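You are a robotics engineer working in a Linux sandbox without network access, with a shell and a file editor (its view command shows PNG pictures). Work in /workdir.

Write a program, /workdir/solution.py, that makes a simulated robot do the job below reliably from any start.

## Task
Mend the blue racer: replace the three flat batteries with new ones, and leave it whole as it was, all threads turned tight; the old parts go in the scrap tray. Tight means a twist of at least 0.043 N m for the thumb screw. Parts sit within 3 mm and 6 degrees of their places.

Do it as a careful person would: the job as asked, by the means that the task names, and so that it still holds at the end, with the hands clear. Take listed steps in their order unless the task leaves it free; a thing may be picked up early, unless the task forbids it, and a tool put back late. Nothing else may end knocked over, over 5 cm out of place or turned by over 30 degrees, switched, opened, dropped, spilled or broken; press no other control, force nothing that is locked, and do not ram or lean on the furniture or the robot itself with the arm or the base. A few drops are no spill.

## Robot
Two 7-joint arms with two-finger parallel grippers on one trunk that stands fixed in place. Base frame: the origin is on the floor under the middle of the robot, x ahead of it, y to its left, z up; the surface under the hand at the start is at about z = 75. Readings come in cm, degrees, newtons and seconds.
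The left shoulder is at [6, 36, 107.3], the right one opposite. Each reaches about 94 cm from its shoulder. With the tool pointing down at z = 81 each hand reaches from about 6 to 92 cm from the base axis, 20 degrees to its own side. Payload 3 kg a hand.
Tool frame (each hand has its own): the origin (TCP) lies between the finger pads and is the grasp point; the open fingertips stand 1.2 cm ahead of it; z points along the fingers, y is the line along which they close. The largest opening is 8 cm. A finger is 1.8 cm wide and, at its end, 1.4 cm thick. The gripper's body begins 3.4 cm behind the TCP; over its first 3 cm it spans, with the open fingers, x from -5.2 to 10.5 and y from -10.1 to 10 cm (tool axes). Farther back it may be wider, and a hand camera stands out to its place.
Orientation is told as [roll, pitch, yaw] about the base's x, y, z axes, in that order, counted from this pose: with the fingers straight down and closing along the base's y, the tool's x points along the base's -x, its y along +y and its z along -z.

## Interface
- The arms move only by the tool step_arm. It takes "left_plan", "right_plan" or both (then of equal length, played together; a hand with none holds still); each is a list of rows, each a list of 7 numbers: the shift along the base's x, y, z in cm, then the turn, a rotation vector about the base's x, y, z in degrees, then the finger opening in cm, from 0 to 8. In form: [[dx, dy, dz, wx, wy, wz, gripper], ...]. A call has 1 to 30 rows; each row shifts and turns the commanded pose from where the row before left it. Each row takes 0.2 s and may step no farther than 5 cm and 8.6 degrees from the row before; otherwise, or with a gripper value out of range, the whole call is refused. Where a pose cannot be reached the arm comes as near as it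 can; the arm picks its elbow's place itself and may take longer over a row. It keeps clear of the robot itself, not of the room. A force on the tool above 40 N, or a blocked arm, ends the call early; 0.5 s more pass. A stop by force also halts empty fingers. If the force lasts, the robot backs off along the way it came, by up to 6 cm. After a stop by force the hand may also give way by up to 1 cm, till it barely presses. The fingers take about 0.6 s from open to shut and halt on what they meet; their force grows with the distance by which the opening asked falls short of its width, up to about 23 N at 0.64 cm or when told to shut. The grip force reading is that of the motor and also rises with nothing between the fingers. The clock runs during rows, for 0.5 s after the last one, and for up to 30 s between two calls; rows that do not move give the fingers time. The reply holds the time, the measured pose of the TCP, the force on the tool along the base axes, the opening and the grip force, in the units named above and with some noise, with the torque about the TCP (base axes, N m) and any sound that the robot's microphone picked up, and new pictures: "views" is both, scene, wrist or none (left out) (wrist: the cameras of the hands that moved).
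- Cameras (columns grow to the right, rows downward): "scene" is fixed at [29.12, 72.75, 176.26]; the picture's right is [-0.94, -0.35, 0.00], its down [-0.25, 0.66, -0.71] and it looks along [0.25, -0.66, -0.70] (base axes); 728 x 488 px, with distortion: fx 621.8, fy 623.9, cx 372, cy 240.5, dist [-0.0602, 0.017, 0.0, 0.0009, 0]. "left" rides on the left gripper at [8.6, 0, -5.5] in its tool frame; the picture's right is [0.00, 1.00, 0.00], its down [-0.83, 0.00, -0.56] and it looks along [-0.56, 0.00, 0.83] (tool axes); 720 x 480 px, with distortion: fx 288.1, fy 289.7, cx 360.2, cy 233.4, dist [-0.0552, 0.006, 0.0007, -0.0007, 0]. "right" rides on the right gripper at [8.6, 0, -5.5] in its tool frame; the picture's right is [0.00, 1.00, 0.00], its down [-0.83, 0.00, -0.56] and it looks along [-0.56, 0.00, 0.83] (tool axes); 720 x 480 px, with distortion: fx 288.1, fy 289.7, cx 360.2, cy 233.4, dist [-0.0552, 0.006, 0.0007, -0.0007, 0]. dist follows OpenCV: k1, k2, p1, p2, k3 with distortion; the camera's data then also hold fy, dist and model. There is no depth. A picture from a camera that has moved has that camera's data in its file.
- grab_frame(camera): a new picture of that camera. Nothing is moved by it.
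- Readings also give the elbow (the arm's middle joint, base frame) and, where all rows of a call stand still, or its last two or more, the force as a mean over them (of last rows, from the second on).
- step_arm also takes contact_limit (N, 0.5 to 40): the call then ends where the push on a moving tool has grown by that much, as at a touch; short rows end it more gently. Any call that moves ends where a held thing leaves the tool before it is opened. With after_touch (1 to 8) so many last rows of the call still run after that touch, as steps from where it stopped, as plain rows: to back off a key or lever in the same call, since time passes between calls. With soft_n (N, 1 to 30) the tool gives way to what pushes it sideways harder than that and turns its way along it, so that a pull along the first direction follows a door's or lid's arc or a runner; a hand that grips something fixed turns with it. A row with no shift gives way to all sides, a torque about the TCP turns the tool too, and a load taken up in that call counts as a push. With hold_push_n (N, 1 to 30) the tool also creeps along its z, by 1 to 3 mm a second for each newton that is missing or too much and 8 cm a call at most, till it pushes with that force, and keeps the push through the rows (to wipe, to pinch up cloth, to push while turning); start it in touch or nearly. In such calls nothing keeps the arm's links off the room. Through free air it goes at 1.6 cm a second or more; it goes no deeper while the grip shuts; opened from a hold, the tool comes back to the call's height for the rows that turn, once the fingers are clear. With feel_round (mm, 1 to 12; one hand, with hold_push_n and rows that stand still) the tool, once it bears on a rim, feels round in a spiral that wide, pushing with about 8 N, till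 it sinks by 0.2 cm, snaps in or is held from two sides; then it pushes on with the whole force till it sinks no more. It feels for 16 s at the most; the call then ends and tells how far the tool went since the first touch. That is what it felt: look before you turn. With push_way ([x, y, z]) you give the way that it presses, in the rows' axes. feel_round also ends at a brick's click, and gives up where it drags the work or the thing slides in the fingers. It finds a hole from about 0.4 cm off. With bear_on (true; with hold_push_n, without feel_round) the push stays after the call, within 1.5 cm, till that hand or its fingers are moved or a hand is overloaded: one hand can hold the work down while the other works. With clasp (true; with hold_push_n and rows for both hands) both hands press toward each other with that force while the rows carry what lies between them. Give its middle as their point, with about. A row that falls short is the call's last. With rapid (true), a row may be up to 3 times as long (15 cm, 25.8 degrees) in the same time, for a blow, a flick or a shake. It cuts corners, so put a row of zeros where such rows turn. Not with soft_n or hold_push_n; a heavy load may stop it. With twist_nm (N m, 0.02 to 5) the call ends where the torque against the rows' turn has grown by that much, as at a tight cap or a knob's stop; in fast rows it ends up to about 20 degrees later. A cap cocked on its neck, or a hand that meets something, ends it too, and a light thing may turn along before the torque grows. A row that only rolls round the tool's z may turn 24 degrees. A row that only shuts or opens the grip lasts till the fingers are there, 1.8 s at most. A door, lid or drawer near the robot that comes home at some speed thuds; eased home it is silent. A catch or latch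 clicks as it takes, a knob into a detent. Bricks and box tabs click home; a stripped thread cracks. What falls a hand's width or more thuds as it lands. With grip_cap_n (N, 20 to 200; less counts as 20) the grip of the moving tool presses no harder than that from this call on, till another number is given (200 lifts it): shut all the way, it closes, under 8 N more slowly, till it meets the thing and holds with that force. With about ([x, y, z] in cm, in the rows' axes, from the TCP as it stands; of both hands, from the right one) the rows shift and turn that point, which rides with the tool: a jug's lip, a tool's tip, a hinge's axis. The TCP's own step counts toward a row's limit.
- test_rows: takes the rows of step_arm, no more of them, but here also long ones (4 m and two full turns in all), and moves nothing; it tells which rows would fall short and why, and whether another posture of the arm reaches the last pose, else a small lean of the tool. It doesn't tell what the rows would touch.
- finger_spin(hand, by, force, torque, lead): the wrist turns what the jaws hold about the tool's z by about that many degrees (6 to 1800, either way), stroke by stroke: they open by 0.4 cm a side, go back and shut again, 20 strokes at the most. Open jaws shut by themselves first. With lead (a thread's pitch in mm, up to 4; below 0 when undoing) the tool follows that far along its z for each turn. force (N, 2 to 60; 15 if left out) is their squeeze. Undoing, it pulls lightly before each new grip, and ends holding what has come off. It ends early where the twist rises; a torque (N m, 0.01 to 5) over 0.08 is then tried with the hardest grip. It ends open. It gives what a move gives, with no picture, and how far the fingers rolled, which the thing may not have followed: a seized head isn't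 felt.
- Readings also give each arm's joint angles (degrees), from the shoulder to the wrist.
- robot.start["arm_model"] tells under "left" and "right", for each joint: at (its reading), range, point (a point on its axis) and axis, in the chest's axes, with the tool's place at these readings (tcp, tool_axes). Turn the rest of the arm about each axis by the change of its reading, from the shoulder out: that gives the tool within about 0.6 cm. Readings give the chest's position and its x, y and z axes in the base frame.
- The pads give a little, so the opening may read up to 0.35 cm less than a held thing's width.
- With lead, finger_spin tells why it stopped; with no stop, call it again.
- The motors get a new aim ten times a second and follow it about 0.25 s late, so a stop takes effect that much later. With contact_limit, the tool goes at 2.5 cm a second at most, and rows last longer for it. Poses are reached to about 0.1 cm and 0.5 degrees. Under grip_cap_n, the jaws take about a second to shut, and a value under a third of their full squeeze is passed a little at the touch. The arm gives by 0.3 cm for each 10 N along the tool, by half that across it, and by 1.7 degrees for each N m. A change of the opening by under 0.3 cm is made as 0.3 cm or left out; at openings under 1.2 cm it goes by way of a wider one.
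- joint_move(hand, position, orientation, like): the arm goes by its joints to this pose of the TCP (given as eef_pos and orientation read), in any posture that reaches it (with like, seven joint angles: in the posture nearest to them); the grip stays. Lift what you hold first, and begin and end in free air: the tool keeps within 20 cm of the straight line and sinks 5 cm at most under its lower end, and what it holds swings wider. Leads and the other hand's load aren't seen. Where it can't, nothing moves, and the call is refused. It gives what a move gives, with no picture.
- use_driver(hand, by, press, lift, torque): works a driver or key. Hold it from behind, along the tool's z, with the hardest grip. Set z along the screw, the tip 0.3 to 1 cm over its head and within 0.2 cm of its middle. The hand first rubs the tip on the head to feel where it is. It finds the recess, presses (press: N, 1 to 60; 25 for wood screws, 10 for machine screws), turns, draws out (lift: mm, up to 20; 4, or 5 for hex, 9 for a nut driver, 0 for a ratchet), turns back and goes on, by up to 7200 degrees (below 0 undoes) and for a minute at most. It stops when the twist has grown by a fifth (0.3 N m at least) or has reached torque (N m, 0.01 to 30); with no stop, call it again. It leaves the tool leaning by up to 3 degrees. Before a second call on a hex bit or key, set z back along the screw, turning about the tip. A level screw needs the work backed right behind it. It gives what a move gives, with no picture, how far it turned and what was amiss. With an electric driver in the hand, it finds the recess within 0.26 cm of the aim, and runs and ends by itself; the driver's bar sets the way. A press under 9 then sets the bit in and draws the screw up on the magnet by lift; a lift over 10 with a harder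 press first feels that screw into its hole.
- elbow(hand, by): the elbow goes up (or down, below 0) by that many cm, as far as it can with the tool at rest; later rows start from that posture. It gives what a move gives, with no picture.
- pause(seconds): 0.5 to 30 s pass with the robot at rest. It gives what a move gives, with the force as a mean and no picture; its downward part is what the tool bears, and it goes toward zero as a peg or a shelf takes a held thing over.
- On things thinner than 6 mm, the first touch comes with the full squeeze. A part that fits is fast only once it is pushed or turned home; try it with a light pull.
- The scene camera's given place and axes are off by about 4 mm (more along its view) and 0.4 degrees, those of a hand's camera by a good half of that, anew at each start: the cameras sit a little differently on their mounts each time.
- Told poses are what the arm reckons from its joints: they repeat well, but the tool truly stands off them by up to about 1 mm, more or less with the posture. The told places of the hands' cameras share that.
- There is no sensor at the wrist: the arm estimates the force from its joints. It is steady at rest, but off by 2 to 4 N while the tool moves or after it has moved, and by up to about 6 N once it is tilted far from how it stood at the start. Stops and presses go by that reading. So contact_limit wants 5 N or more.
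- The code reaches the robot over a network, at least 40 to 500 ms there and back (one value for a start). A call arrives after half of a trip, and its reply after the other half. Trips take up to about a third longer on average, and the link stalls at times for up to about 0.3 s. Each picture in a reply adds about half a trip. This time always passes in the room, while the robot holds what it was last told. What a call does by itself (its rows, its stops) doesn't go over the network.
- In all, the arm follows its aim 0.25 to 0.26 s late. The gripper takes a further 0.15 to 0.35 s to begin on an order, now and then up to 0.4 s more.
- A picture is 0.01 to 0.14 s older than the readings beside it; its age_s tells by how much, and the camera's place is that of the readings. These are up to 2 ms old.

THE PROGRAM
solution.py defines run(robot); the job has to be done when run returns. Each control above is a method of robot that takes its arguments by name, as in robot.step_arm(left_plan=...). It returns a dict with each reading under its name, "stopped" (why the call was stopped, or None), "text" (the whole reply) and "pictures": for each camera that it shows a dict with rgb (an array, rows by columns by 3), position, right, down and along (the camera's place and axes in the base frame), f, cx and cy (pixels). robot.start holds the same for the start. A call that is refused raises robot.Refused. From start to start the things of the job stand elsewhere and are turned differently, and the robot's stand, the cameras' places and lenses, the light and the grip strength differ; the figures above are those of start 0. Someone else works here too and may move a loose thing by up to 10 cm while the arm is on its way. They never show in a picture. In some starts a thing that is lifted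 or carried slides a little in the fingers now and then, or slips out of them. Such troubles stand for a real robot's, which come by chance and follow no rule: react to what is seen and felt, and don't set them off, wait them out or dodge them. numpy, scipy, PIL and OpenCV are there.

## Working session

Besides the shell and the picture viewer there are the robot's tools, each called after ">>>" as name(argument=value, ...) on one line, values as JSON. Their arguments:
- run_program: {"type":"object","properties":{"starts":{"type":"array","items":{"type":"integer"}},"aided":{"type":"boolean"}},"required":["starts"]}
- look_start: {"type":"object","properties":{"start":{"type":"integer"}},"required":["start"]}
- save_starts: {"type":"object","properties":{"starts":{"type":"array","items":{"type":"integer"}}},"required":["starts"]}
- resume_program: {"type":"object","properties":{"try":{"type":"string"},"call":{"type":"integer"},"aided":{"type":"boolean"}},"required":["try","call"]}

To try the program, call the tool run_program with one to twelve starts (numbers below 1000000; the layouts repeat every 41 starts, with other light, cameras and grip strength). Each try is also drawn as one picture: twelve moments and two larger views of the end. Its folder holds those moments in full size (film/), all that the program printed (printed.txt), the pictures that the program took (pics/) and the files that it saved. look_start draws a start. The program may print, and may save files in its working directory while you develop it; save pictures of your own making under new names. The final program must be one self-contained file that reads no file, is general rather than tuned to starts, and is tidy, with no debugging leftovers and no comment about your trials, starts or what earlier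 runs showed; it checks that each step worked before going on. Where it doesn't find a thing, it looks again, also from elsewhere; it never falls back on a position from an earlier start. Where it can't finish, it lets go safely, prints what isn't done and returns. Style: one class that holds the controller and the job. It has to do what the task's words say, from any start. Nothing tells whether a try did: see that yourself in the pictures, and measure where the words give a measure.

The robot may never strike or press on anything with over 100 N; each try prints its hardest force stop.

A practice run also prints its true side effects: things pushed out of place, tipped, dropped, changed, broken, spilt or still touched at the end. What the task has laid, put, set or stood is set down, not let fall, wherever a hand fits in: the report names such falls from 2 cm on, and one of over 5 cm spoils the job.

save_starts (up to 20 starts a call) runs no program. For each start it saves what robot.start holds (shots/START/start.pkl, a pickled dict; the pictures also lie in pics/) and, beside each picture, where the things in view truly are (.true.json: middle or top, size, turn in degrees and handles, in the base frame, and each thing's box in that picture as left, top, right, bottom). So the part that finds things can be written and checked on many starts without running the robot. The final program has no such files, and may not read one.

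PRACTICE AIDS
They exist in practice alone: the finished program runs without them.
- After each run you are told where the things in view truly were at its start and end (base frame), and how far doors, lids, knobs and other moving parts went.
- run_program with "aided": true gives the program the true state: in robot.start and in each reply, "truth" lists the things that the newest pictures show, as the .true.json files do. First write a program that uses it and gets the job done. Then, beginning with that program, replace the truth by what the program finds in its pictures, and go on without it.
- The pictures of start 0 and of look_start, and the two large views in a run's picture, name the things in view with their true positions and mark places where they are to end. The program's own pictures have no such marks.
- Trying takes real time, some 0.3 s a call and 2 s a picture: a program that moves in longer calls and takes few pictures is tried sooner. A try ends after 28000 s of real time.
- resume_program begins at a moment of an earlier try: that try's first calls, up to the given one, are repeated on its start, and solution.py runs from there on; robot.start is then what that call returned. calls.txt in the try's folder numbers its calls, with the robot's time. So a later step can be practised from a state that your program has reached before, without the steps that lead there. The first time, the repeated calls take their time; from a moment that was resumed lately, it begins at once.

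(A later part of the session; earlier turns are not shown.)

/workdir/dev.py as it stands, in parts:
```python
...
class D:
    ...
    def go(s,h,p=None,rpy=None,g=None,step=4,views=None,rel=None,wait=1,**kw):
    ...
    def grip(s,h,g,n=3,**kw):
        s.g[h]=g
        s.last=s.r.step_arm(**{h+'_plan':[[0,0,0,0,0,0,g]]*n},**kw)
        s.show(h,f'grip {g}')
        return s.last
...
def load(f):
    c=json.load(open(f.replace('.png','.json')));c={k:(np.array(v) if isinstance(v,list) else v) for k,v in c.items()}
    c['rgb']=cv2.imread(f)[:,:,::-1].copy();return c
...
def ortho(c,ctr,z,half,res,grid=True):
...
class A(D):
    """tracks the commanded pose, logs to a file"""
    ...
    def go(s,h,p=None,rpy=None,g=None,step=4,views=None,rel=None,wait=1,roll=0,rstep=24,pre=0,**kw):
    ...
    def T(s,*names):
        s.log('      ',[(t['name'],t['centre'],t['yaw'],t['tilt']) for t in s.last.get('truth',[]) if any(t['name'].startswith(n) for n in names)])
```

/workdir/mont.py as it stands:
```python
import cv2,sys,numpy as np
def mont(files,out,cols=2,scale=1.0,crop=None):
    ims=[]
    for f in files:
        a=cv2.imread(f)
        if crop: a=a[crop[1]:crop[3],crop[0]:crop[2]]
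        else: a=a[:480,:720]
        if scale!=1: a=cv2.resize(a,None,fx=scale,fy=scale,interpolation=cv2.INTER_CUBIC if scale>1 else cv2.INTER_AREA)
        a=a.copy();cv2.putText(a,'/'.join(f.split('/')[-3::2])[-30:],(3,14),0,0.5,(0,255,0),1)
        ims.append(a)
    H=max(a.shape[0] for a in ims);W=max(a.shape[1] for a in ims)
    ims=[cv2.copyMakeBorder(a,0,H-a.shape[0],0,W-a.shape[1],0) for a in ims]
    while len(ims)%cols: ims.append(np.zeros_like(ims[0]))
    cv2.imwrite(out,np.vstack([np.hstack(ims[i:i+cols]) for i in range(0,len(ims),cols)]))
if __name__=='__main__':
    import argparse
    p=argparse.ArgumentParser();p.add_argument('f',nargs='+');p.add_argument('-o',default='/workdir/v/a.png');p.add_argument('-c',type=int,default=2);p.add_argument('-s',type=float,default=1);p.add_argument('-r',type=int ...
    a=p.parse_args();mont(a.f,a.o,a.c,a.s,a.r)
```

View /workdir/v/a.png

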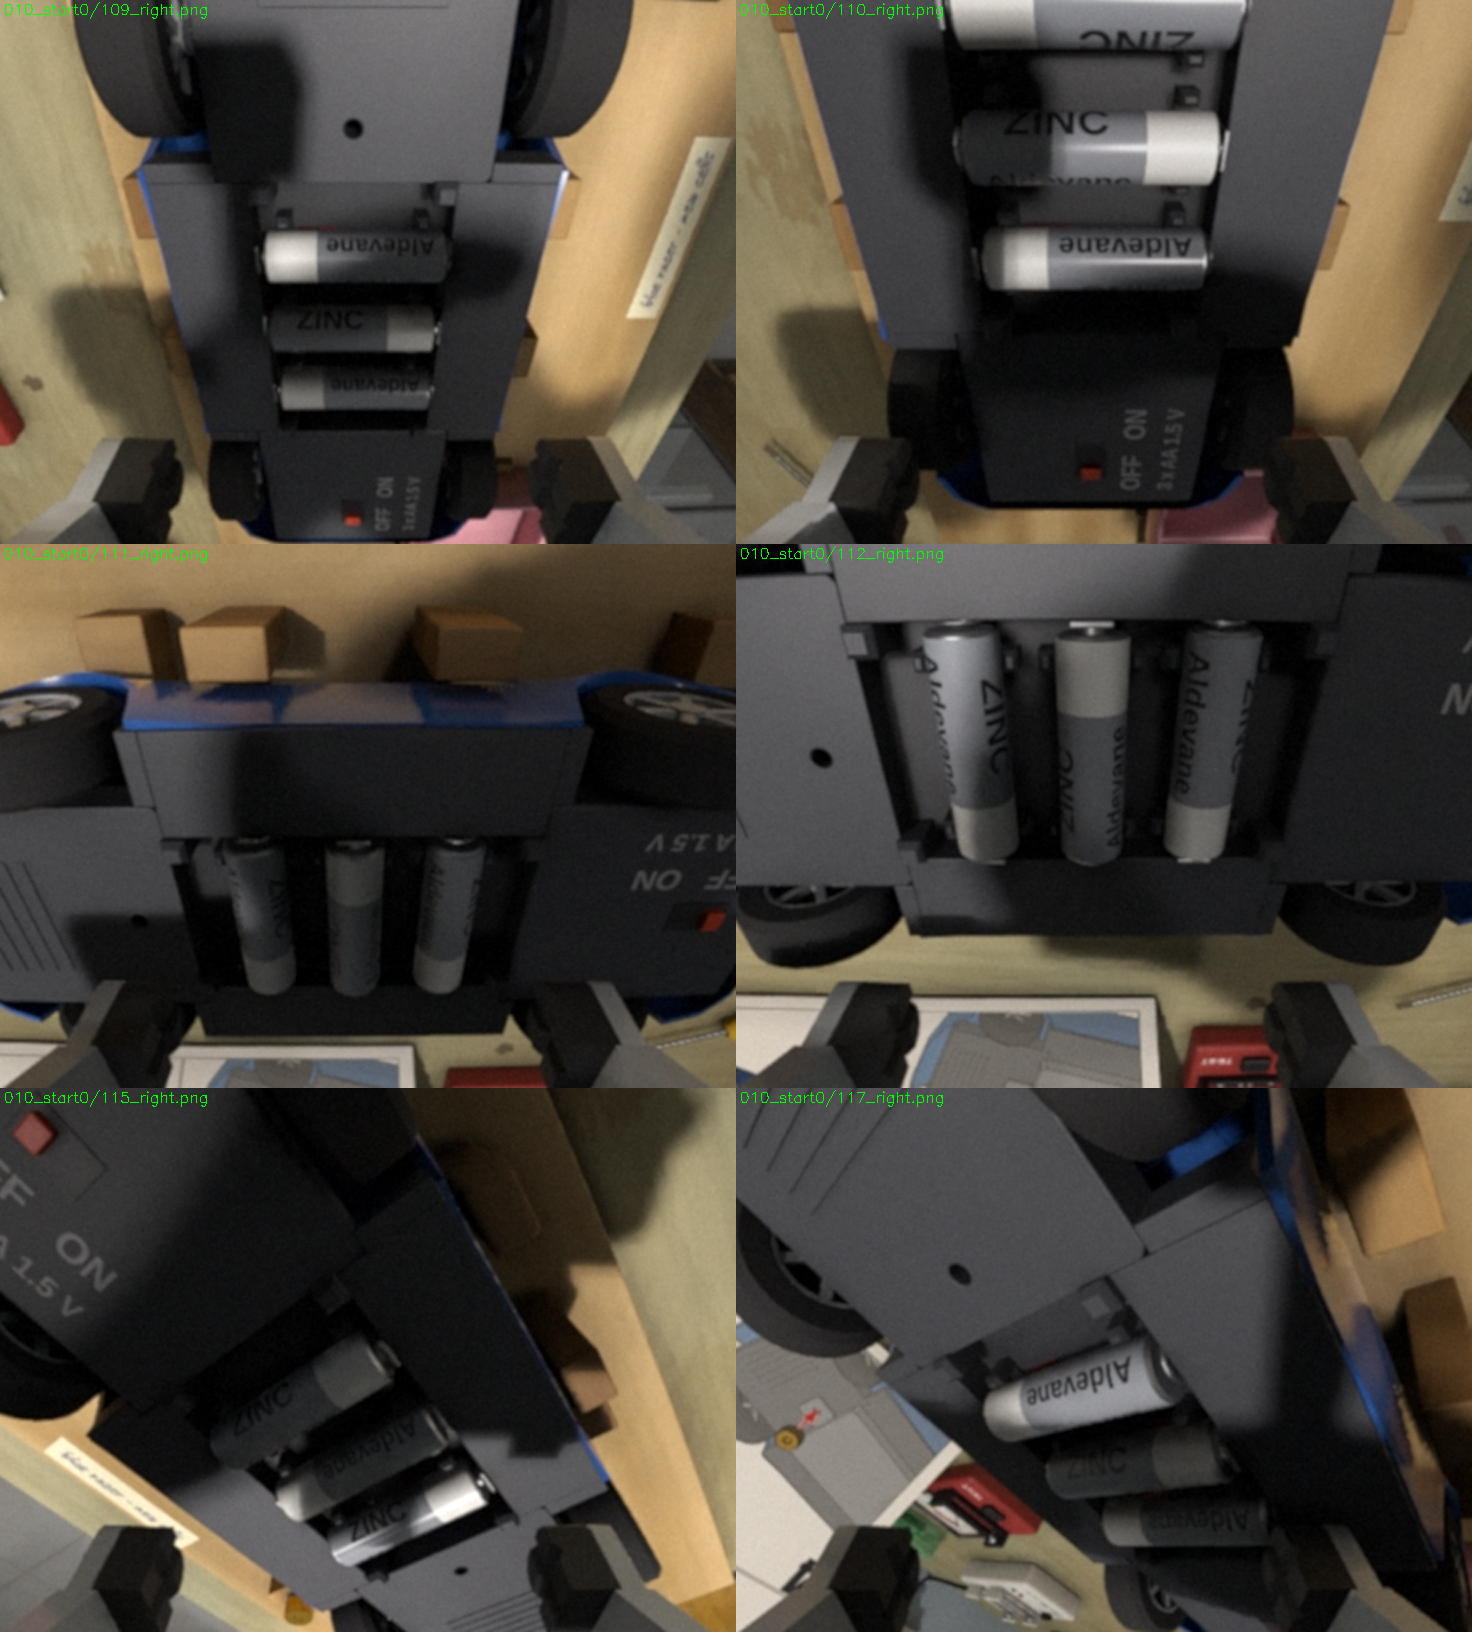

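```bash
cd /workdir; python3 -c "
from dev import *
ims=[]
for f,z in (('112',83.1),('109',83.1)):
    c=load(f'runs/010_start0/pics/{f}_right.png')
    ims.append(ortho(c,[73.3,-8],z,(4,7),0.0125))
cv2.imwrite('v/a.png',np.vstack(ims))
"
cat > solution.py <<'E'
import sys; sys.path.insert(0,'/workdir')
from dev import *
def run(robot):
    d=A(robot);h='right';d.g[h]=8
    d.go(h,[73.25,-10.5,87],(0,0,90),g=6.2)
    d.go(h,[73.25,-10.5,85])
    d.go(h,[73.25,-10.5,84],step=0.1,contact_limit=5,views='wrist')
    d.go(h,rel=[0,0,0.1])
    d.grip(h,0,n=1,views='wrist');d.T('flat','blue racer')
    for i in range(5):
        d.go(h,rel=[0,0,0.15],step=0.05,wait=2,views='wrist');d.T('flat','blue racer')
    d.go(h,rel=[0,0,2],views='wrist');d.T('flat','blue racer')
E
```

```text
(no output)
```

View /workdir/v/a.png

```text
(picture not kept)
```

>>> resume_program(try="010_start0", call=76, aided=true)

```text
start 0: the program ran to its end; ended at 221 s after 11 calls; force stops 0; side effects: none; picture: runs/011_start0/film.png
truly, at the start (base frame, cm): fresh battery middle [64.3, -24.7, 77.7], turned -90.0 degrees; fresh battery middle [64.3, -28.5, 77.7], turned -90.0 degrees; fresh battery middle [64.3, -32.3, 77.7], turned -90.0 degrees; cell cover middle [73.3, -8.9, 83.6], turned -90.0 degrees; thumb screw middle [73.3, -13.9, 83.5], turned -90.0 degrees; rally scrap top [65.5, 12.7, 76.8], turned -90.0 degrees; scrap tray middle [65.5, 12.7, 77.9], turned -90.0 degrees; blue racer middle [73.3, -8.2, 80.5], turned -90.0 degrees; battery job board middle [70.5, -8.0, 78.6], turned -90.0 degrees
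truly, at the end (base frame, cm): fresh battery middle [64.3, -24.7, 77.7], turned -90.0 degrees; fresh battery middle [64.3, -28.5, 77.7], turned -90.0 degrees; fresh battery middle [64.3, -32.3, 77.7], turned -90.0 degrees; cell cover middle [75.0, -29.9, 76.9], turned -90.0 degrees; thumb screw middle [61.9, -18.4, 77.7], turned -44.0 degrees; flat battery middle [73.2, -5.4, 83.0], turned -90.0 degrees; flat battery middle [73.2, -8.0, 83.0], turned 90.0 degrees; flat battery middle [73.2, -10.5, 83.0], turned -90.0 degrees; rally scrap top [65.5, 12.7, 76.8], turned -90.0 degrees; blue racer middle [73.2, -8.1, 80.5], turned -90.0 degrees; battery job board middle [70.5, -8.0, 78.6], turned -90.0 degrees; scrap tray middle [65.5, 12.7, 77.9], turned -90.0 degrees; test button middle [95.0, 2.0, 77.0], slid to -0.0 (shut 0.0, open 0.3); tester spring middle [97.6, 4.5, 77.5], slid to -0.0 (shut 0.0, open 0.3); blue racer leaflet middle [100.4, -25.3, 88.3], turned -90.0 degrees; battery tester middle [99.0, 2.0, 76.5], turned -90.0 degrees
truly, parts that move: test button slides from 0 (shut) to 3 (open) mm: -0 at the start, -0 to -0 on the way, -0 at the end; tester spring slides from 0 (shut) to 3 (open) mm: -0 at the start, -0 to -0 on the way, -0 at the end
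```

```bash
cd /workdir; R=$(ls -d runs/* | tail -1); cat $R/log.txt | sed "s/, ('blue racer leaflet.*//"; python3 mont.py $(ls $R/pics/*right.png | sed -n '1,2p;5p;8p') -c 2 -s 1.6 -r 140 140 600 420 -o v/b.png
```

```text
c1 go [ 73.25 -10.5   87.  ] (0, 0, 90) g6.2 -> [73.27, -10.55, 87.07] [0.2, 0.1, 89.9] F [0.8, 1.6, -1.0] Mz -0.02 w 6.24 0.0 
c2 go [ 73.25 -10.5   85.  ]  g6.2 -> [73.25, -10.48, 85.01] [-0.1, 0.0, 90.0] F [-0.7, 1.1, 1.2] Mz -0.01 w 6.24 0.0 
c3 go [ 73.25 -10.5   84.  ]  g6.2 -> [73.29, -10.49, 84.3] [0.0, 0.0, 90.0] F [-0.8, 1.2, 3.3] Mz -0.09 w 6.26 0.9 
c4 go [ 73.25 -10.5   84.1 ]  g6.2 -> [73.29, -10.49, 84.3] [0.0, 0.0, 90.0] F [-0.7, 1.2, 3.4] Mz -0.06 w 6.26 0.5 
c5 grip 0 -> [73.23, -10.51, 84.33] [0.0, 0.0, 90.0] F [-0.4, 1.3, 1.8] Mz -0.01 w 5.3 18.8 
       [('flat battery', [73.2, -5.5, 83.0], -90.0, 0), ('flat battery', [73.2, -8.0, 83.0], 90.0, 0), ('flat battery', [73.2, -10.5, 83.0], -90.0, 0), ('blue racer', [73.2, -8.1, 80.5], -90.0, 0)
c6 go [ 73.25 -10.5   84.25]  g0 -> [73.23, -10.52, 84.33] [0.0, 0.0, 90.0] F [-0.5, 1.6, -0.6] Mz -0.04 w 5.3 18.8 
       [('flat battery', [73.2, -5.5, 83.0], -90.0, 0), ('flat battery', [73.2, -8.0, 83.0], 90.0, 0), ('flat battery', [73.2, -10.5, 83.0], -90.0, 0), ('blue racer', [73.2, -8.1, 80.5], -90.0, 0)
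c7 go [ 73.25 -10.5   84.4 ]  g0 -> [73.23, -10.52, 84.33] [0.0, 0.0, 90.0] F [-0.6, 1.5, -3.5] Mz 0.01 w 5.3 18.6 
       [('flat battery', [73.2, -5.5, 83.0], -90.0, 0), ('flat battery', [73.2, -8.0, 83.0], 90.0, 0), ('flat battery', [73.2, -10.5, 83.0], -90.0, 0), ('blue racer', [73.2, -8.1, 80.5], -90.0, 0)
c8 go [ 73.25 -10.5   84.55]  g0 -> [73.24, -10.53, 84.48] [0.0, 0.1, 90.0] F [-0.1, 2.1, -4.9] Mz -0.03 w 5.3 18.6 
       [('flat battery', [73.2, -5.5, 83.1], -90.0, 1), ('flat battery', [73.2, -8.0, 83.1], 90.0, 1), ('flat battery', [73.2, -10.5, 83.2], -90.0, 1), ('blue racer', [73.2, -8.2, 80.6], -90.0, 1)
c9 go [ 73.25 -10.5   84.7 ]  g0 -> [73.25, -10.55, 84.68] [0.0, 0.1, 90.0] F [0.0, 2.3, -5.5] Mz -0.04 w 5.3 18.4 
       [('flat battery', [73.2, -5.5, 83.2], -90.0, 1), ('flat battery', [73.2, -8.0, 83.3], 90.0, 1), ('flat battery', [73.2, -10.5, 83.3], -90.0, 1), ('blue racer', [73.2, -8.2, 80.8], -90.0, 1)
c10 go [ 73.25 -10.5   84.85]  g0 -> [73.26, -10.55, 84.76] [0.0, 0.1, 90.0] F [0.7, 2.5, -5.0] Mz -0.01 w 5.3 18.7 
       [('flat battery', [73.2, -5.5, 83.3], -90.0, 2), ('flat battery', [73.2, -8.0, 83.3], 90.0, 2), ('flat battery', [73.2, -10.5, 83.4], -90.0, 2), ('blue racer', [73.2, -8.2, 80.9], -90.0, 2)
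c11 go [ 73.25 -10.5   86.85]  g0 -> [73.25, -10.52, 86.98] [-0.2, -0.1, 90.0] F [-1.0, 1.9, -1.4] Mz -0.07 w 4.49 0.1 stopped in row 2 (right hand): the held thing left the tool;
       [('flat battery', [73.2, -5.4, 83.0], -90.0, 28), ('flat battery', [73.2, -8.0, 83.0], 90.0, 45), ('flat battery', [73.2, -10.5, 83.0], -90.0, 23), ('blue racer', [73.2, -8.1, 80.5], -90.0, 0)
```

View /workdir/v/b.png

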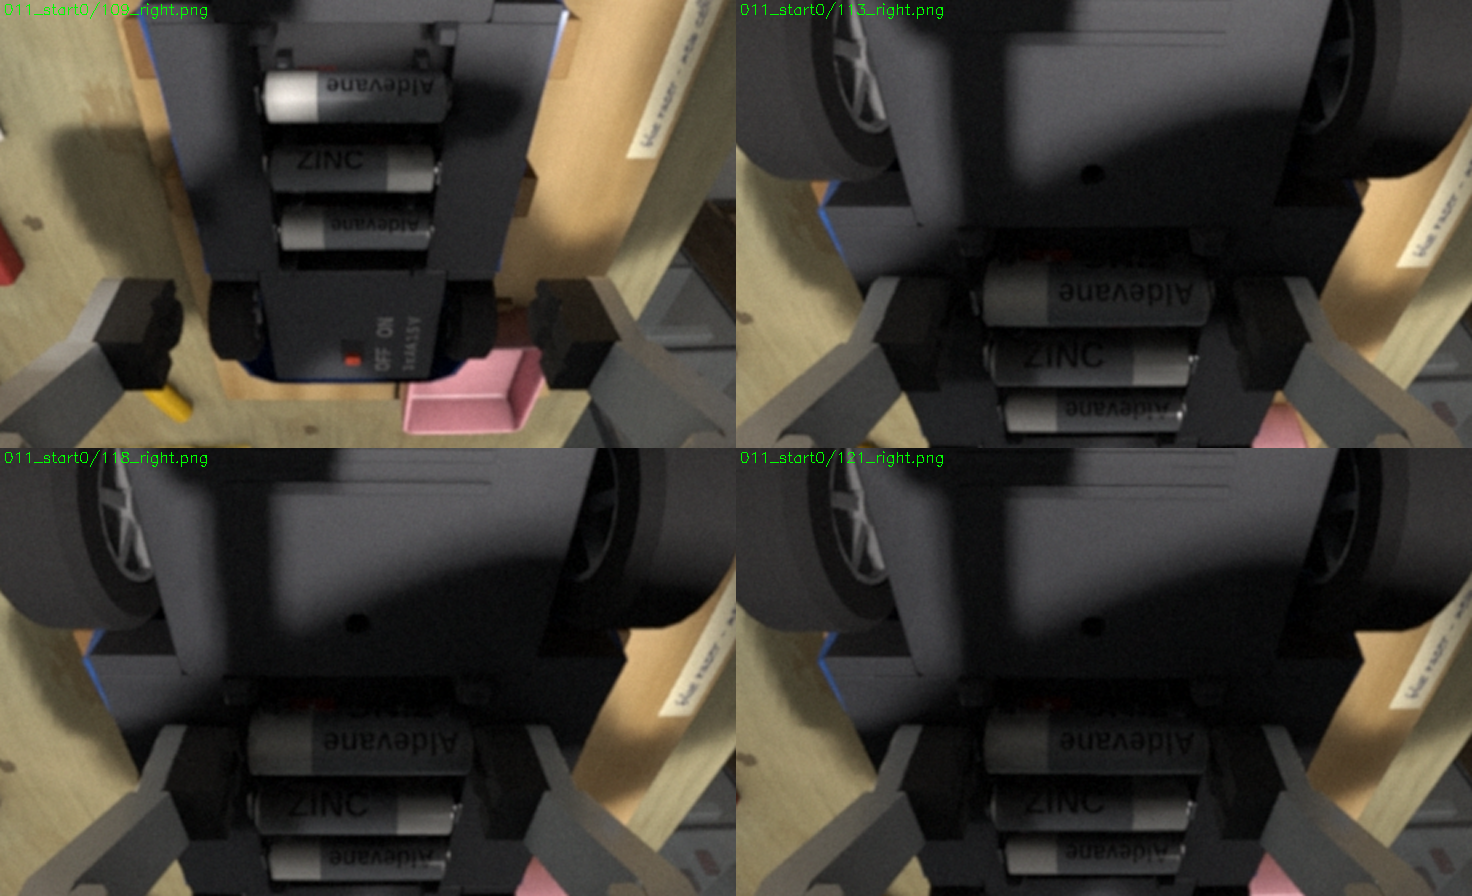

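```bash
cd /workdir; cat > solution.py <<'E'
import sys; sys.path.insert(0,'/workdir')
from dev import *
def run(robot):
    d=A(robot);h='right';d.g[h]=8
    d.go(h,[73.25,-10.5,87],(0,0,90),g=6.2)
    d.go(h,[73.25,-10.5,85])
    for z in (84.85,84.75,84.65,84.6,84.55,84.5,84.45,84.4,84.35):
        d.go(h,[73.25,-10.5,z],g=6.2,pre=3)
        d.grip(h,0,n=1)
    d.go(h,[73.25,-10.5,84.62],g=6.2,pre=3)
    d.grip(h,0,n=1,views='wrist');d.T('flat')
    d.go(h,rel=[0,0,0.6],step=0.1,wait=2,views='wrist');d.T('flat')
    d.go(h,rel=[0,0,2],views='wrist');d.T('flat')
E
```

```text
(no output)
```

>>> resume_program(try="010_start0", call=76, aided=true)

```text
start 0: the program ran to its end; ended at 247 s after 24 calls; force stops 0; side effects: rally flat2 is still touched; picture: runs/012_start0/film.png
truly, at the start (base frame, cm): fresh battery middle [64.3, -24.7, 77.7], turned -90.0 degrees; fresh battery middle [64.3, -28.5, 77.7], turned -90.0 degrees; fresh battery middle [64.3, -32.3, 77.7], turned -90.0 degrees; cell cover middle [73.3, -8.9, 83.6], turned -90.0 degrees; thumb screw middle [73.3, -13.9, 83.5], turned -90.0 degrees; rally scrap top [65.5, 12.7, 76.8], turned -90.0 degrees; scrap tray middle [65.5, 12.7, 77.9], turned -90.0 degrees; blue racer middle [73.3, -8.2, 80.5], turned -90.0 degrees; battery job board middle [70.5, -8.0, 78.6], turned -90.0 degrees
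truly, at the end (base frame, cm): fresh battery middle [64.3, -24.7, 77.7], turned -90.0 degrees; fresh battery middle [64.3, -28.5, 77.7], turned -90.0 degrees; fresh battery middle [64.3, -32.3, 77.7], turned -90.0 degrees; cell cover middle [75.0, -29.9, 76.9], turned -90.0 degrees; thumb screw middle [61.9, -18.4, 77.7], turned -44.0 degrees; flat battery middle [73.3, -5.5, 83.0], turned -90.0 degrees; flat battery middle [73.2, -8.0, 83.0], turned 90.0 degrees; flat battery middle [73.3, -10.4, 85.6], turned -90.0 degrees; rally scrap top [65.5, 12.7, 76.8], turned -90.0 degrees; blue racer middle [73.3, -8.1, 80.5], turned -90.0 degrees; battery job board middle [70.5, -8.0, 78.6], turned -90.0 degrees; scrap tray middle [65.5, 12.7, 77.9], turned -90.0 degrees; test button middle [95.0, 2.0, 77.0], slid to -0.0 (shut 0.0, open 0.3); tester spring middle [97.6, 4.5, 77.5], slid to -0.0 (shut 0.0, open 0.3); blue racer leaflet middle [100.4, -25.3, 88.3], turned -90.0 degrees; battery tester middle [99.0, 2.0, 76.5], turned -90.0 degrees
truly, parts that move: test button slides from 0 (shut) to 3 (open) mm: -0 at the start, -0 to -0 on the way, -0 at the end; tester spring slides from 0 (shut) to 3 (open) mm: -0 at the start, -0 to -0 on the way, -0 at the end
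```

```bash
cd /workdir; R=$(ls -d runs/* | tail -1); cat $R/log.txt | grep -v 'g6.2'; python3 mont.py $(ls $R/pics/*right.png | tail -2) -c 2 -s 1.6 -r 140 140 600 420 -o v/b.png
```

```text
c4 grip 0 -> [73.25, -10.47, 84.91] [-0.1, 0.0, 90.0] F [-1.1, 2.3, 0.6] Mz 0.04 w 0.0 1.6 
c6 grip 0 -> [73.25, -10.47, 84.81] [-0.1, 0.0, 90.0] F [-0.3, 1.9, 0.6] Mz 0.05 w 4.81 18.5 
c8 grip 0 -> [73.26, -10.45, 84.72] [-0.1, 0.0, 90.0] F [-0.5, 1.9, 0.3] Mz 0.03 w 4.81 18.6 
c10 grip 0 -> [73.27, -10.47, 84.61] [-0.1, 0.0, 90.0] F [-1.3, 2.9, 0.2] Mz -0.01 w 4.81 18.0 
c12 grip 0 -> [73.27, -10.47, 84.61] [-0.1, 0.0, 90.0] F [-1.3, 2.9, 0.1] Mz -0.01 w 4.81 18.1 
c14 grip 0 -> [73.25, -10.48, 84.56] [-0.1, 0.0, 90.0] F [-0.4, 2.8, -0.1] Mz -0.05 w 4.81 18.1 
c16 grip 0 -> [73.25, -10.49, 84.51] [-0.1, 0.0, 90.0] F [-0.5, 3.2, -0.7] Mz -0.04 w 5.3 18.2 
c18 grip 0 -> [73.26, -10.48, 84.5] [-0.1, 0.0, 90.0] F [-0.6, 3.1, -0.6] Mz -0.02 w 5.3 18.6 
c20 grip 0 -> [73.25, -10.47, 84.4] [-0.1, 0.0, 90.0] F [-0.6, 1.6, -0.4] Mz 0.06 w 5.3 18.1 
c22 grip 0 -> [73.25, -10.49, 84.62] [-0.1, 0.0, 90.0] F [-1.1, 0.8, -1.1] Mz 0.04 w 4.81 18.1 
       [('flat battery', [73.3, -5.5, 83.0], -90.0, 0), ('flat battery', [73.2, -8.0, 83.0], 90.0, 0), ('flat battery', [73.3, -10.5, 83.0], -90.0, 0)]
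c23 go [ 73.25 -10.5   85.22]  g0 -> [73.23, -10.46, 85.32] [-0.1, 0.0, 90.0] F [-0.6, 0.2, -0.4] Mz -0.08 w 4.81 17.6 
       [('flat battery', [73.3, -5.5, 83.0], -90.0, 0), ('flat battery', [73.2, -8.0, 83.0], 90.0, 0), ('flat battery', [73.3, -10.4, 83.7], -90.0, 0)]
c24 go [ 73.25 -10.5   87.22]  g0 -> [73.18, -10.47, 87.24] [-0.1, 0.0, 90.0] F [-0.1, 2.2, -0.7] Mz 0.04 w 4.81 18.5 
       [('flat battery', [73.3, -5.5, 83.0], -90.0, 0), ('flat battery', [73.2, -8.0, 83.0], 90.0, 0), ('flat battery', [73.3, -10.4, 85.6], -90.0, 0)]
```

View /workdir/v/b.png

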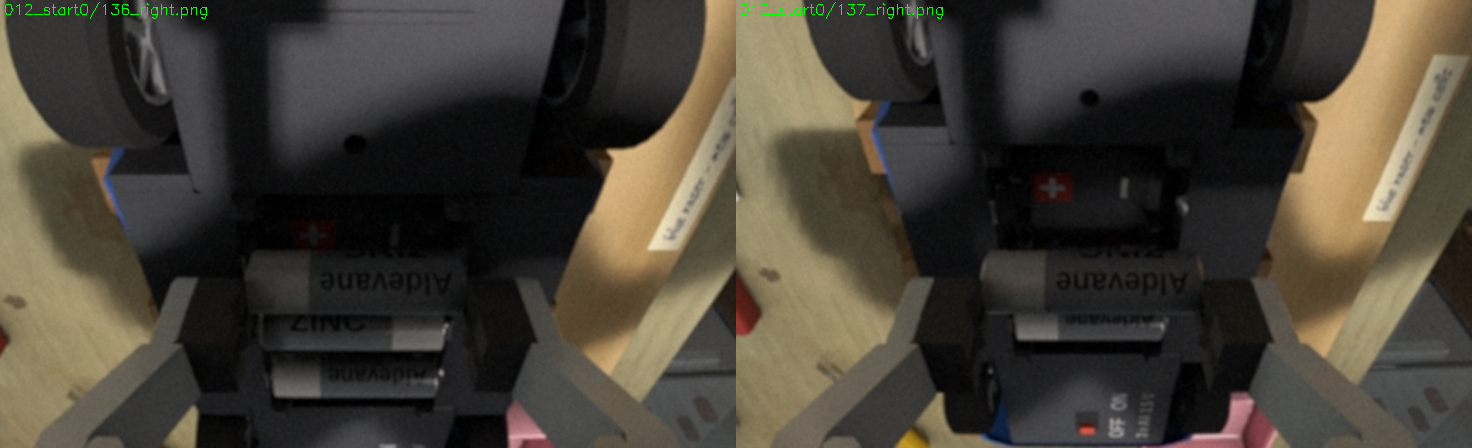

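```bash
cd /workdir; tail -1 runs/012_start0/calls.txt; cat > solution.py <<'E'
import sys; sys.path.insert(0,'/workdir')
from dev import *
def run(robot):
    d=A(robot);h='right';d.g[h]=0
    for i,y in enumerate((-10.5,-8,-5.5)):
        if i:
            d.go(h,[73.25,y,87],(0,0,90),g=6.2)
            d.go(h,[73.25,y,84.65],step=1)
            d.grip(h,0,n=1)
            d.go(h,rel=[0,0,3],step=1)
        d.go(h,[65.5+(i-1)*2.2,12.7,87],(0,0,0),step=2,views='wrist')
        d.go(h,rel=[0,0,-6.8],step=1)
        d.go(h,rel=[0,0,-1.3],step=0.1,contact_limit=5,views='wrist');d.T('flat','scrap')
        d.grip(h,5.6,n=1)
        d.go(h,rel=[0,0,8],views='wrist');d.T('flat','scrap')
    d.go(h,[73.25,-8,88],(0,0,90),views='wrist')
    d.go(h,[78,-8,88],(0,0,0),views='wrist')
    for i,(fy,y,yaw) in enumerate(((-24.7,-10.5,90),(-28.5,-8,-90),(-32.3,-5.5,90))):
        d.go(h,[64.3,fy,87],(0,0,0),g=6.2)
        d.go(h,rpy=(0,0,90))
        d.go(h,[64.3,fy,81.5],views='wrist')
        d.go(h,[64.3,fy,79.35],step=0.15,contact_limit=5)
        d.grip(h,0,n=1,views='wrist')
        d.go(h,[64.3,fy,88],step=2)
        d.go(h,[73.25,y,88],(0,0,0),step=2)
        d.go(h,[73.25,y,86],(0,0,yaw),step=2,views='wrist');d.T('fresh')
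        d.go(h,[73.25,y,84.4],step=0.1,contact_limit=5,views='wrist');d.T('fresh')
        d.grip(h,5.8,n=1)
        d.go(h,rel=[0,0,3],views='wrist');d.T('fresh')
E
```

```text
100 247.0 s step_arm
```

>>> resume_program(try="012_start0", call=100, aided=true)

```text
start 0: the program ran to its end; ended at 401 s after 58 calls; force stops 0; side effects: none; picture: runs/013_start0/film.png
truly, at the start (base frame, cm): fresh battery middle [64.3, -24.7, 77.7], turned -90.0 degrees; fresh battery middle [64.3, -28.5, 77.7], turned -90.0 degrees; fresh battery middle [64.3, -32.3, 77.7], turned -90.0 degrees; cell cover middle [73.3, -8.9, 83.6], turned -90.0 degrees; thumb screw middle [73.3, -13.9, 83.5], turned -90.0 degrees; rally scrap top [65.5, 12.7, 76.8], turned -90.0 degrees; scrap tray middle [65.5, 12.7, 77.9], turned -90.0 degrees; blue racer middle [73.3, -8.2, 80.5], turned -90.0 degrees; battery job board middle [70.5, -8.0, 78.6], turned -90.0 degrees
truly, at the end (base frame, cm): fresh battery middle [73.3, -10.5, 83.3], turned -91.0 degrees; fresh battery middle [73.2, -7.9, 83.3], turned 90.0 degrees; fresh battery middle [73.3, -5.5, 83.0], turned -90.0 degrees; cell cover middle [75.0, -29.9, 76.9], turned -90.0 degrees; thumb screw middle [61.9, -18.4, 77.7], turned -44.0 degrees; flat battery middle [67.8, 12.7, 77.5], turned 180.0 degrees; flat battery middle [65.7, 12.8, 77.5], turned 0.0 degrees; flat battery middle [63.4, 12.7, 77.5], turned 180.0 degrees; rally scrap top [65.5, 12.7, 76.8], turned -90.0 degrees; blue racer middle [73.3, -8.1, 80.5], turned -90.0 degrees; battery job board middle [70.5, -8.0, 78.6], turned -90.0 degrees; scrap tray middle [65.5, 12.7, 77.9], turned -90.0 degrees; test button middle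 [95.0, 2.0, 77.0], slid to -0.0 (shut 0.0, open 0.3); tester spring middle [97.6, 4.5, 77.5], slid to -0.0 (shut 0.0, open 0.3); battery tester middle [99.0, 2.0, 76.5], turned -90.0 degrees; screwdriver middle [89.2, 16.3, 75.8], turned -70.0 degrees
truly, parts that move: test button slides from 0 (shut) to 3 (open) mm: -0 at the start, -0 to -0 on the way, -0 at the end; tester spring slides from 0 (shut) to 3 (open) mm: -0 at the start, -0 to -0 on the way, -0 at the end
```

```bash
cd /workdir; R=$(ls -d runs/* | tail -1); cat $R/log.txt | grep -E "stopped|^   |grip|84.4"|sed 's/ battery//g' | cut -c1-200; ls $R/pics/*right.png | wc -l; python3 mont.py $(ls $R/pics/*right.png | sed -n '5p;9p;11,16p;19,21p;26p') -c 3 -s 0.75 -o v/b.png
```

```text
       [('flat', [73.3, -5.5, 83.0], -90.0, 0), ('flat', [73.2, -8.0, 83.0], 90.0, 0), ('flat', [63.4, 12.6, 77.5], 180.0, 0), ('scrap tray', [65.5, 12.7, 77.9], -90.0, 0)]
c4 grip 5.6 -> [63.41, 12.67, 78.93] [0.0, 0.0, -0.2] F [-0.4, 0.6, 1.1] Mz -0.01 w 5.61 0.0 
       [('flat', [73.3, -5.5, 83.0], -90.0, 0), ('flat', [73.2, -8.0, 83.0], 90.0, 0), ('flat', [63.4, 12.7, 77.5], 180.0, 0), ('scrap tray', [65.5, 12.7, 77.9], -90.0, 0)]
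c8 grip 0 -> [73.26, -8.01, 84.7] [-0.1, 0.1, 89.8] F [0.1, 0.0, 0.6] Mz 0.02 w 4.81 17.4 
       [('flat', [73.3, -5.5, 83.0], -90.0, 0), ('flat', [65.7, 12.8, 77.5], 0.0, 1), ('flat', [63.4, 12.7, 77.5], 180.0, 0), ('scrap tray', [65.5, 12.7, 77.9], -90.0, 0)]
c13 grip 5.6 -> [65.51, 12.65, 78.96] [0.1, 0.0, 0.0] F [-0.7, 1.4, 1.7] Mz 0.07 w 5.61 0.0 
       [('flat', [73.3, -5.5, 83.0], -90.0, 0), ('flat', [65.7, 12.8, 77.5], 0.0, 0), ('flat', [63.4, 12.7, 77.5], 180.0, 0), ('scrap tray', [65.5, 12.7, 77.9], -90.0, 0)]
c17 grip 0 -> [73.29, -5.56, 84.64] [0.1, 0.0, 90.1] F [-2.3, -0.3, -0.1] Mz 0.06 w 4.81 18.3 
       [('flat', [67.8, 12.7, 77.5], 180.0, 0), ('flat', [65.7, 12.8, 77.5], 0.0, 0), ('flat', [63.4, 12.7, 77.5], 180.0, 0), ('scrap tray', [65.5, 12.7, 77.9], -90.0, 0)]
c22 grip 5.6 -> [67.76, 12.72, 78.91] [0.0, 0.0, 0.0] F [0.6, 0.8, 0.0] Mz 0.05 w 5.61 0.2 
       [('flat', [67.8, 12.7, 77.5], 180.0, 0), ('flat', [65.7, 12.8, 77.5], 0.0, 0), ('flat', [63.4, 12.7, 77.5], 180.0, 0), ('scrap tray', [65.5, 12.7, 77.9], -90.0, 0)]
c30 grip 0 -> [64.34, -24.67, 79.37] [0.0, 0.1, 90.2] F [0.8, 0.2, 0.5] Mz 0.02 w 4.81 17.9 
       [('fresh', [73.4, -10.5, 84.4], -90.0, 0), ('fresh', [64.3, -28.5, 77.7], -90.0, 0), ('fresh', [64.3, -32.3, 77.7], -90.0, 0)]
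c34 go [ 73.25 -10.5   84.4 ]  g0 -> [73.36, -10.52, 85.23] [0.1, 0.2, 90.1] F [-1.6, 0.5, 1.6] Mz 0.04 w 4.81 18.4 stopped in row 12 (right hand): the force on the tool change
       [('fresh', [73.4, -10.5, 83.6], -90.0, 0), ('fresh', [64.3, -28.5, 77.7], -90.0, 0), ('fresh', [64.3, -32.3, 77.7], -90.0, 0)]
c35 grip 5.8 -> [73.36, -10.52, 85.23] [0.1, 0.2, 90.1] F [-1.3, 0.5, 0.9] Mz 0.05 w 5.81 0.2 
       [('fresh', [73.3, -10.5, 83.3], -91.0, 9), ('fresh', [64.3, -28.5, 77.7], -90.0, 0), ('fresh', [64.3, -32.3, 77.7], -90.0, 0)]
c41 grip 0 -> [64.26, -28.52, 79.3] [-0.1, -0.1, 89.9] F [0.2, -2.1, 1.1] Mz 0.04 w 4.81 18.2 
       [('fresh', [73.3, -10.5, 83.3], -91.0, 9), ('fresh', [73.1, -8.0, 84.3], 90.0, 0), ('fresh', [64.3, -32.3, 77.7], -90.0, 0)]
c45 go [73.25 -8.   84.4 ]  g0 -> [73.18, -7.97, 85.18] [0.0, -0.3, -90.2] F [-0.7, 1.7, 0.8] Mz 0.02 w 4.81 17.8 stopped in row 12 (right hand): the force on the tool change
       [('fresh', [73.3, -10.5, 83.3], -91.0, 9), ('fresh', [73.1, -7.9, 83.6], 90.0, 0), ('fresh', [64.3, -32.3, 77.7], -90.0, 0)]
c46 grip 5.8 -> [73.18, -7.96, 85.18] [0.0, -0.3, -90.2] F [-1.1, 2.0, 0.2] Mz 0.01 w 5.81 0.0 
       [('fresh', [73.3, -10.5, 83.3], -91.0, 9), ('fresh', [73.2, -7.9, 83.3], 90.0, 7), ('fresh', [64.3, -32.3, 77.7], -90.0, 0)]
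c52 grip 0 -> [64.32, -32.35, 79.3] [-0.1, 0.1, 90.1] F [-0.7, 1.2, 1.3] Mz -0.02 w 4.81 17.6 
       [('fresh', [73.3, -10.5, 83.3], -91.0, 9), ('fresh', [73.2, -7.9, 83.3], 90.0, 7), ('fresh', [73.3, -5.5, 84.4], -90.0, 1)]
c56 go [73.25 -5.5  84.4 ]  g0 -> [73.29, -5.55, 84.59] [-0.1, 0.4, 90.0] F [-2.7, 0.6, 3.6] Mz -0.01 w 4.81 18.1 
       [('fresh', [73.3, -10.5, 83.3], -91.0, 9), ('fresh', [73.2, -7.9, 83.3], 90.0, 7), ('fresh', [73.4, -5.5, 83.0], -90.0, 1)]
c57 grip 5.8 -> [73.28, -5.55, 84.6] [0.1, 0.4, 90.0] F [-1.3, 1.1, 0.1] Mz -0.02 w 5.81 0.0 
       [('fresh', [73.3, -10.5, 83.3], -91.0, 9), ('fresh', [73.2, -7.9, 83.3], 90.0, 7), ('fresh', [73.3, -5.5, 83.0], -90.0, 0)]
27
```

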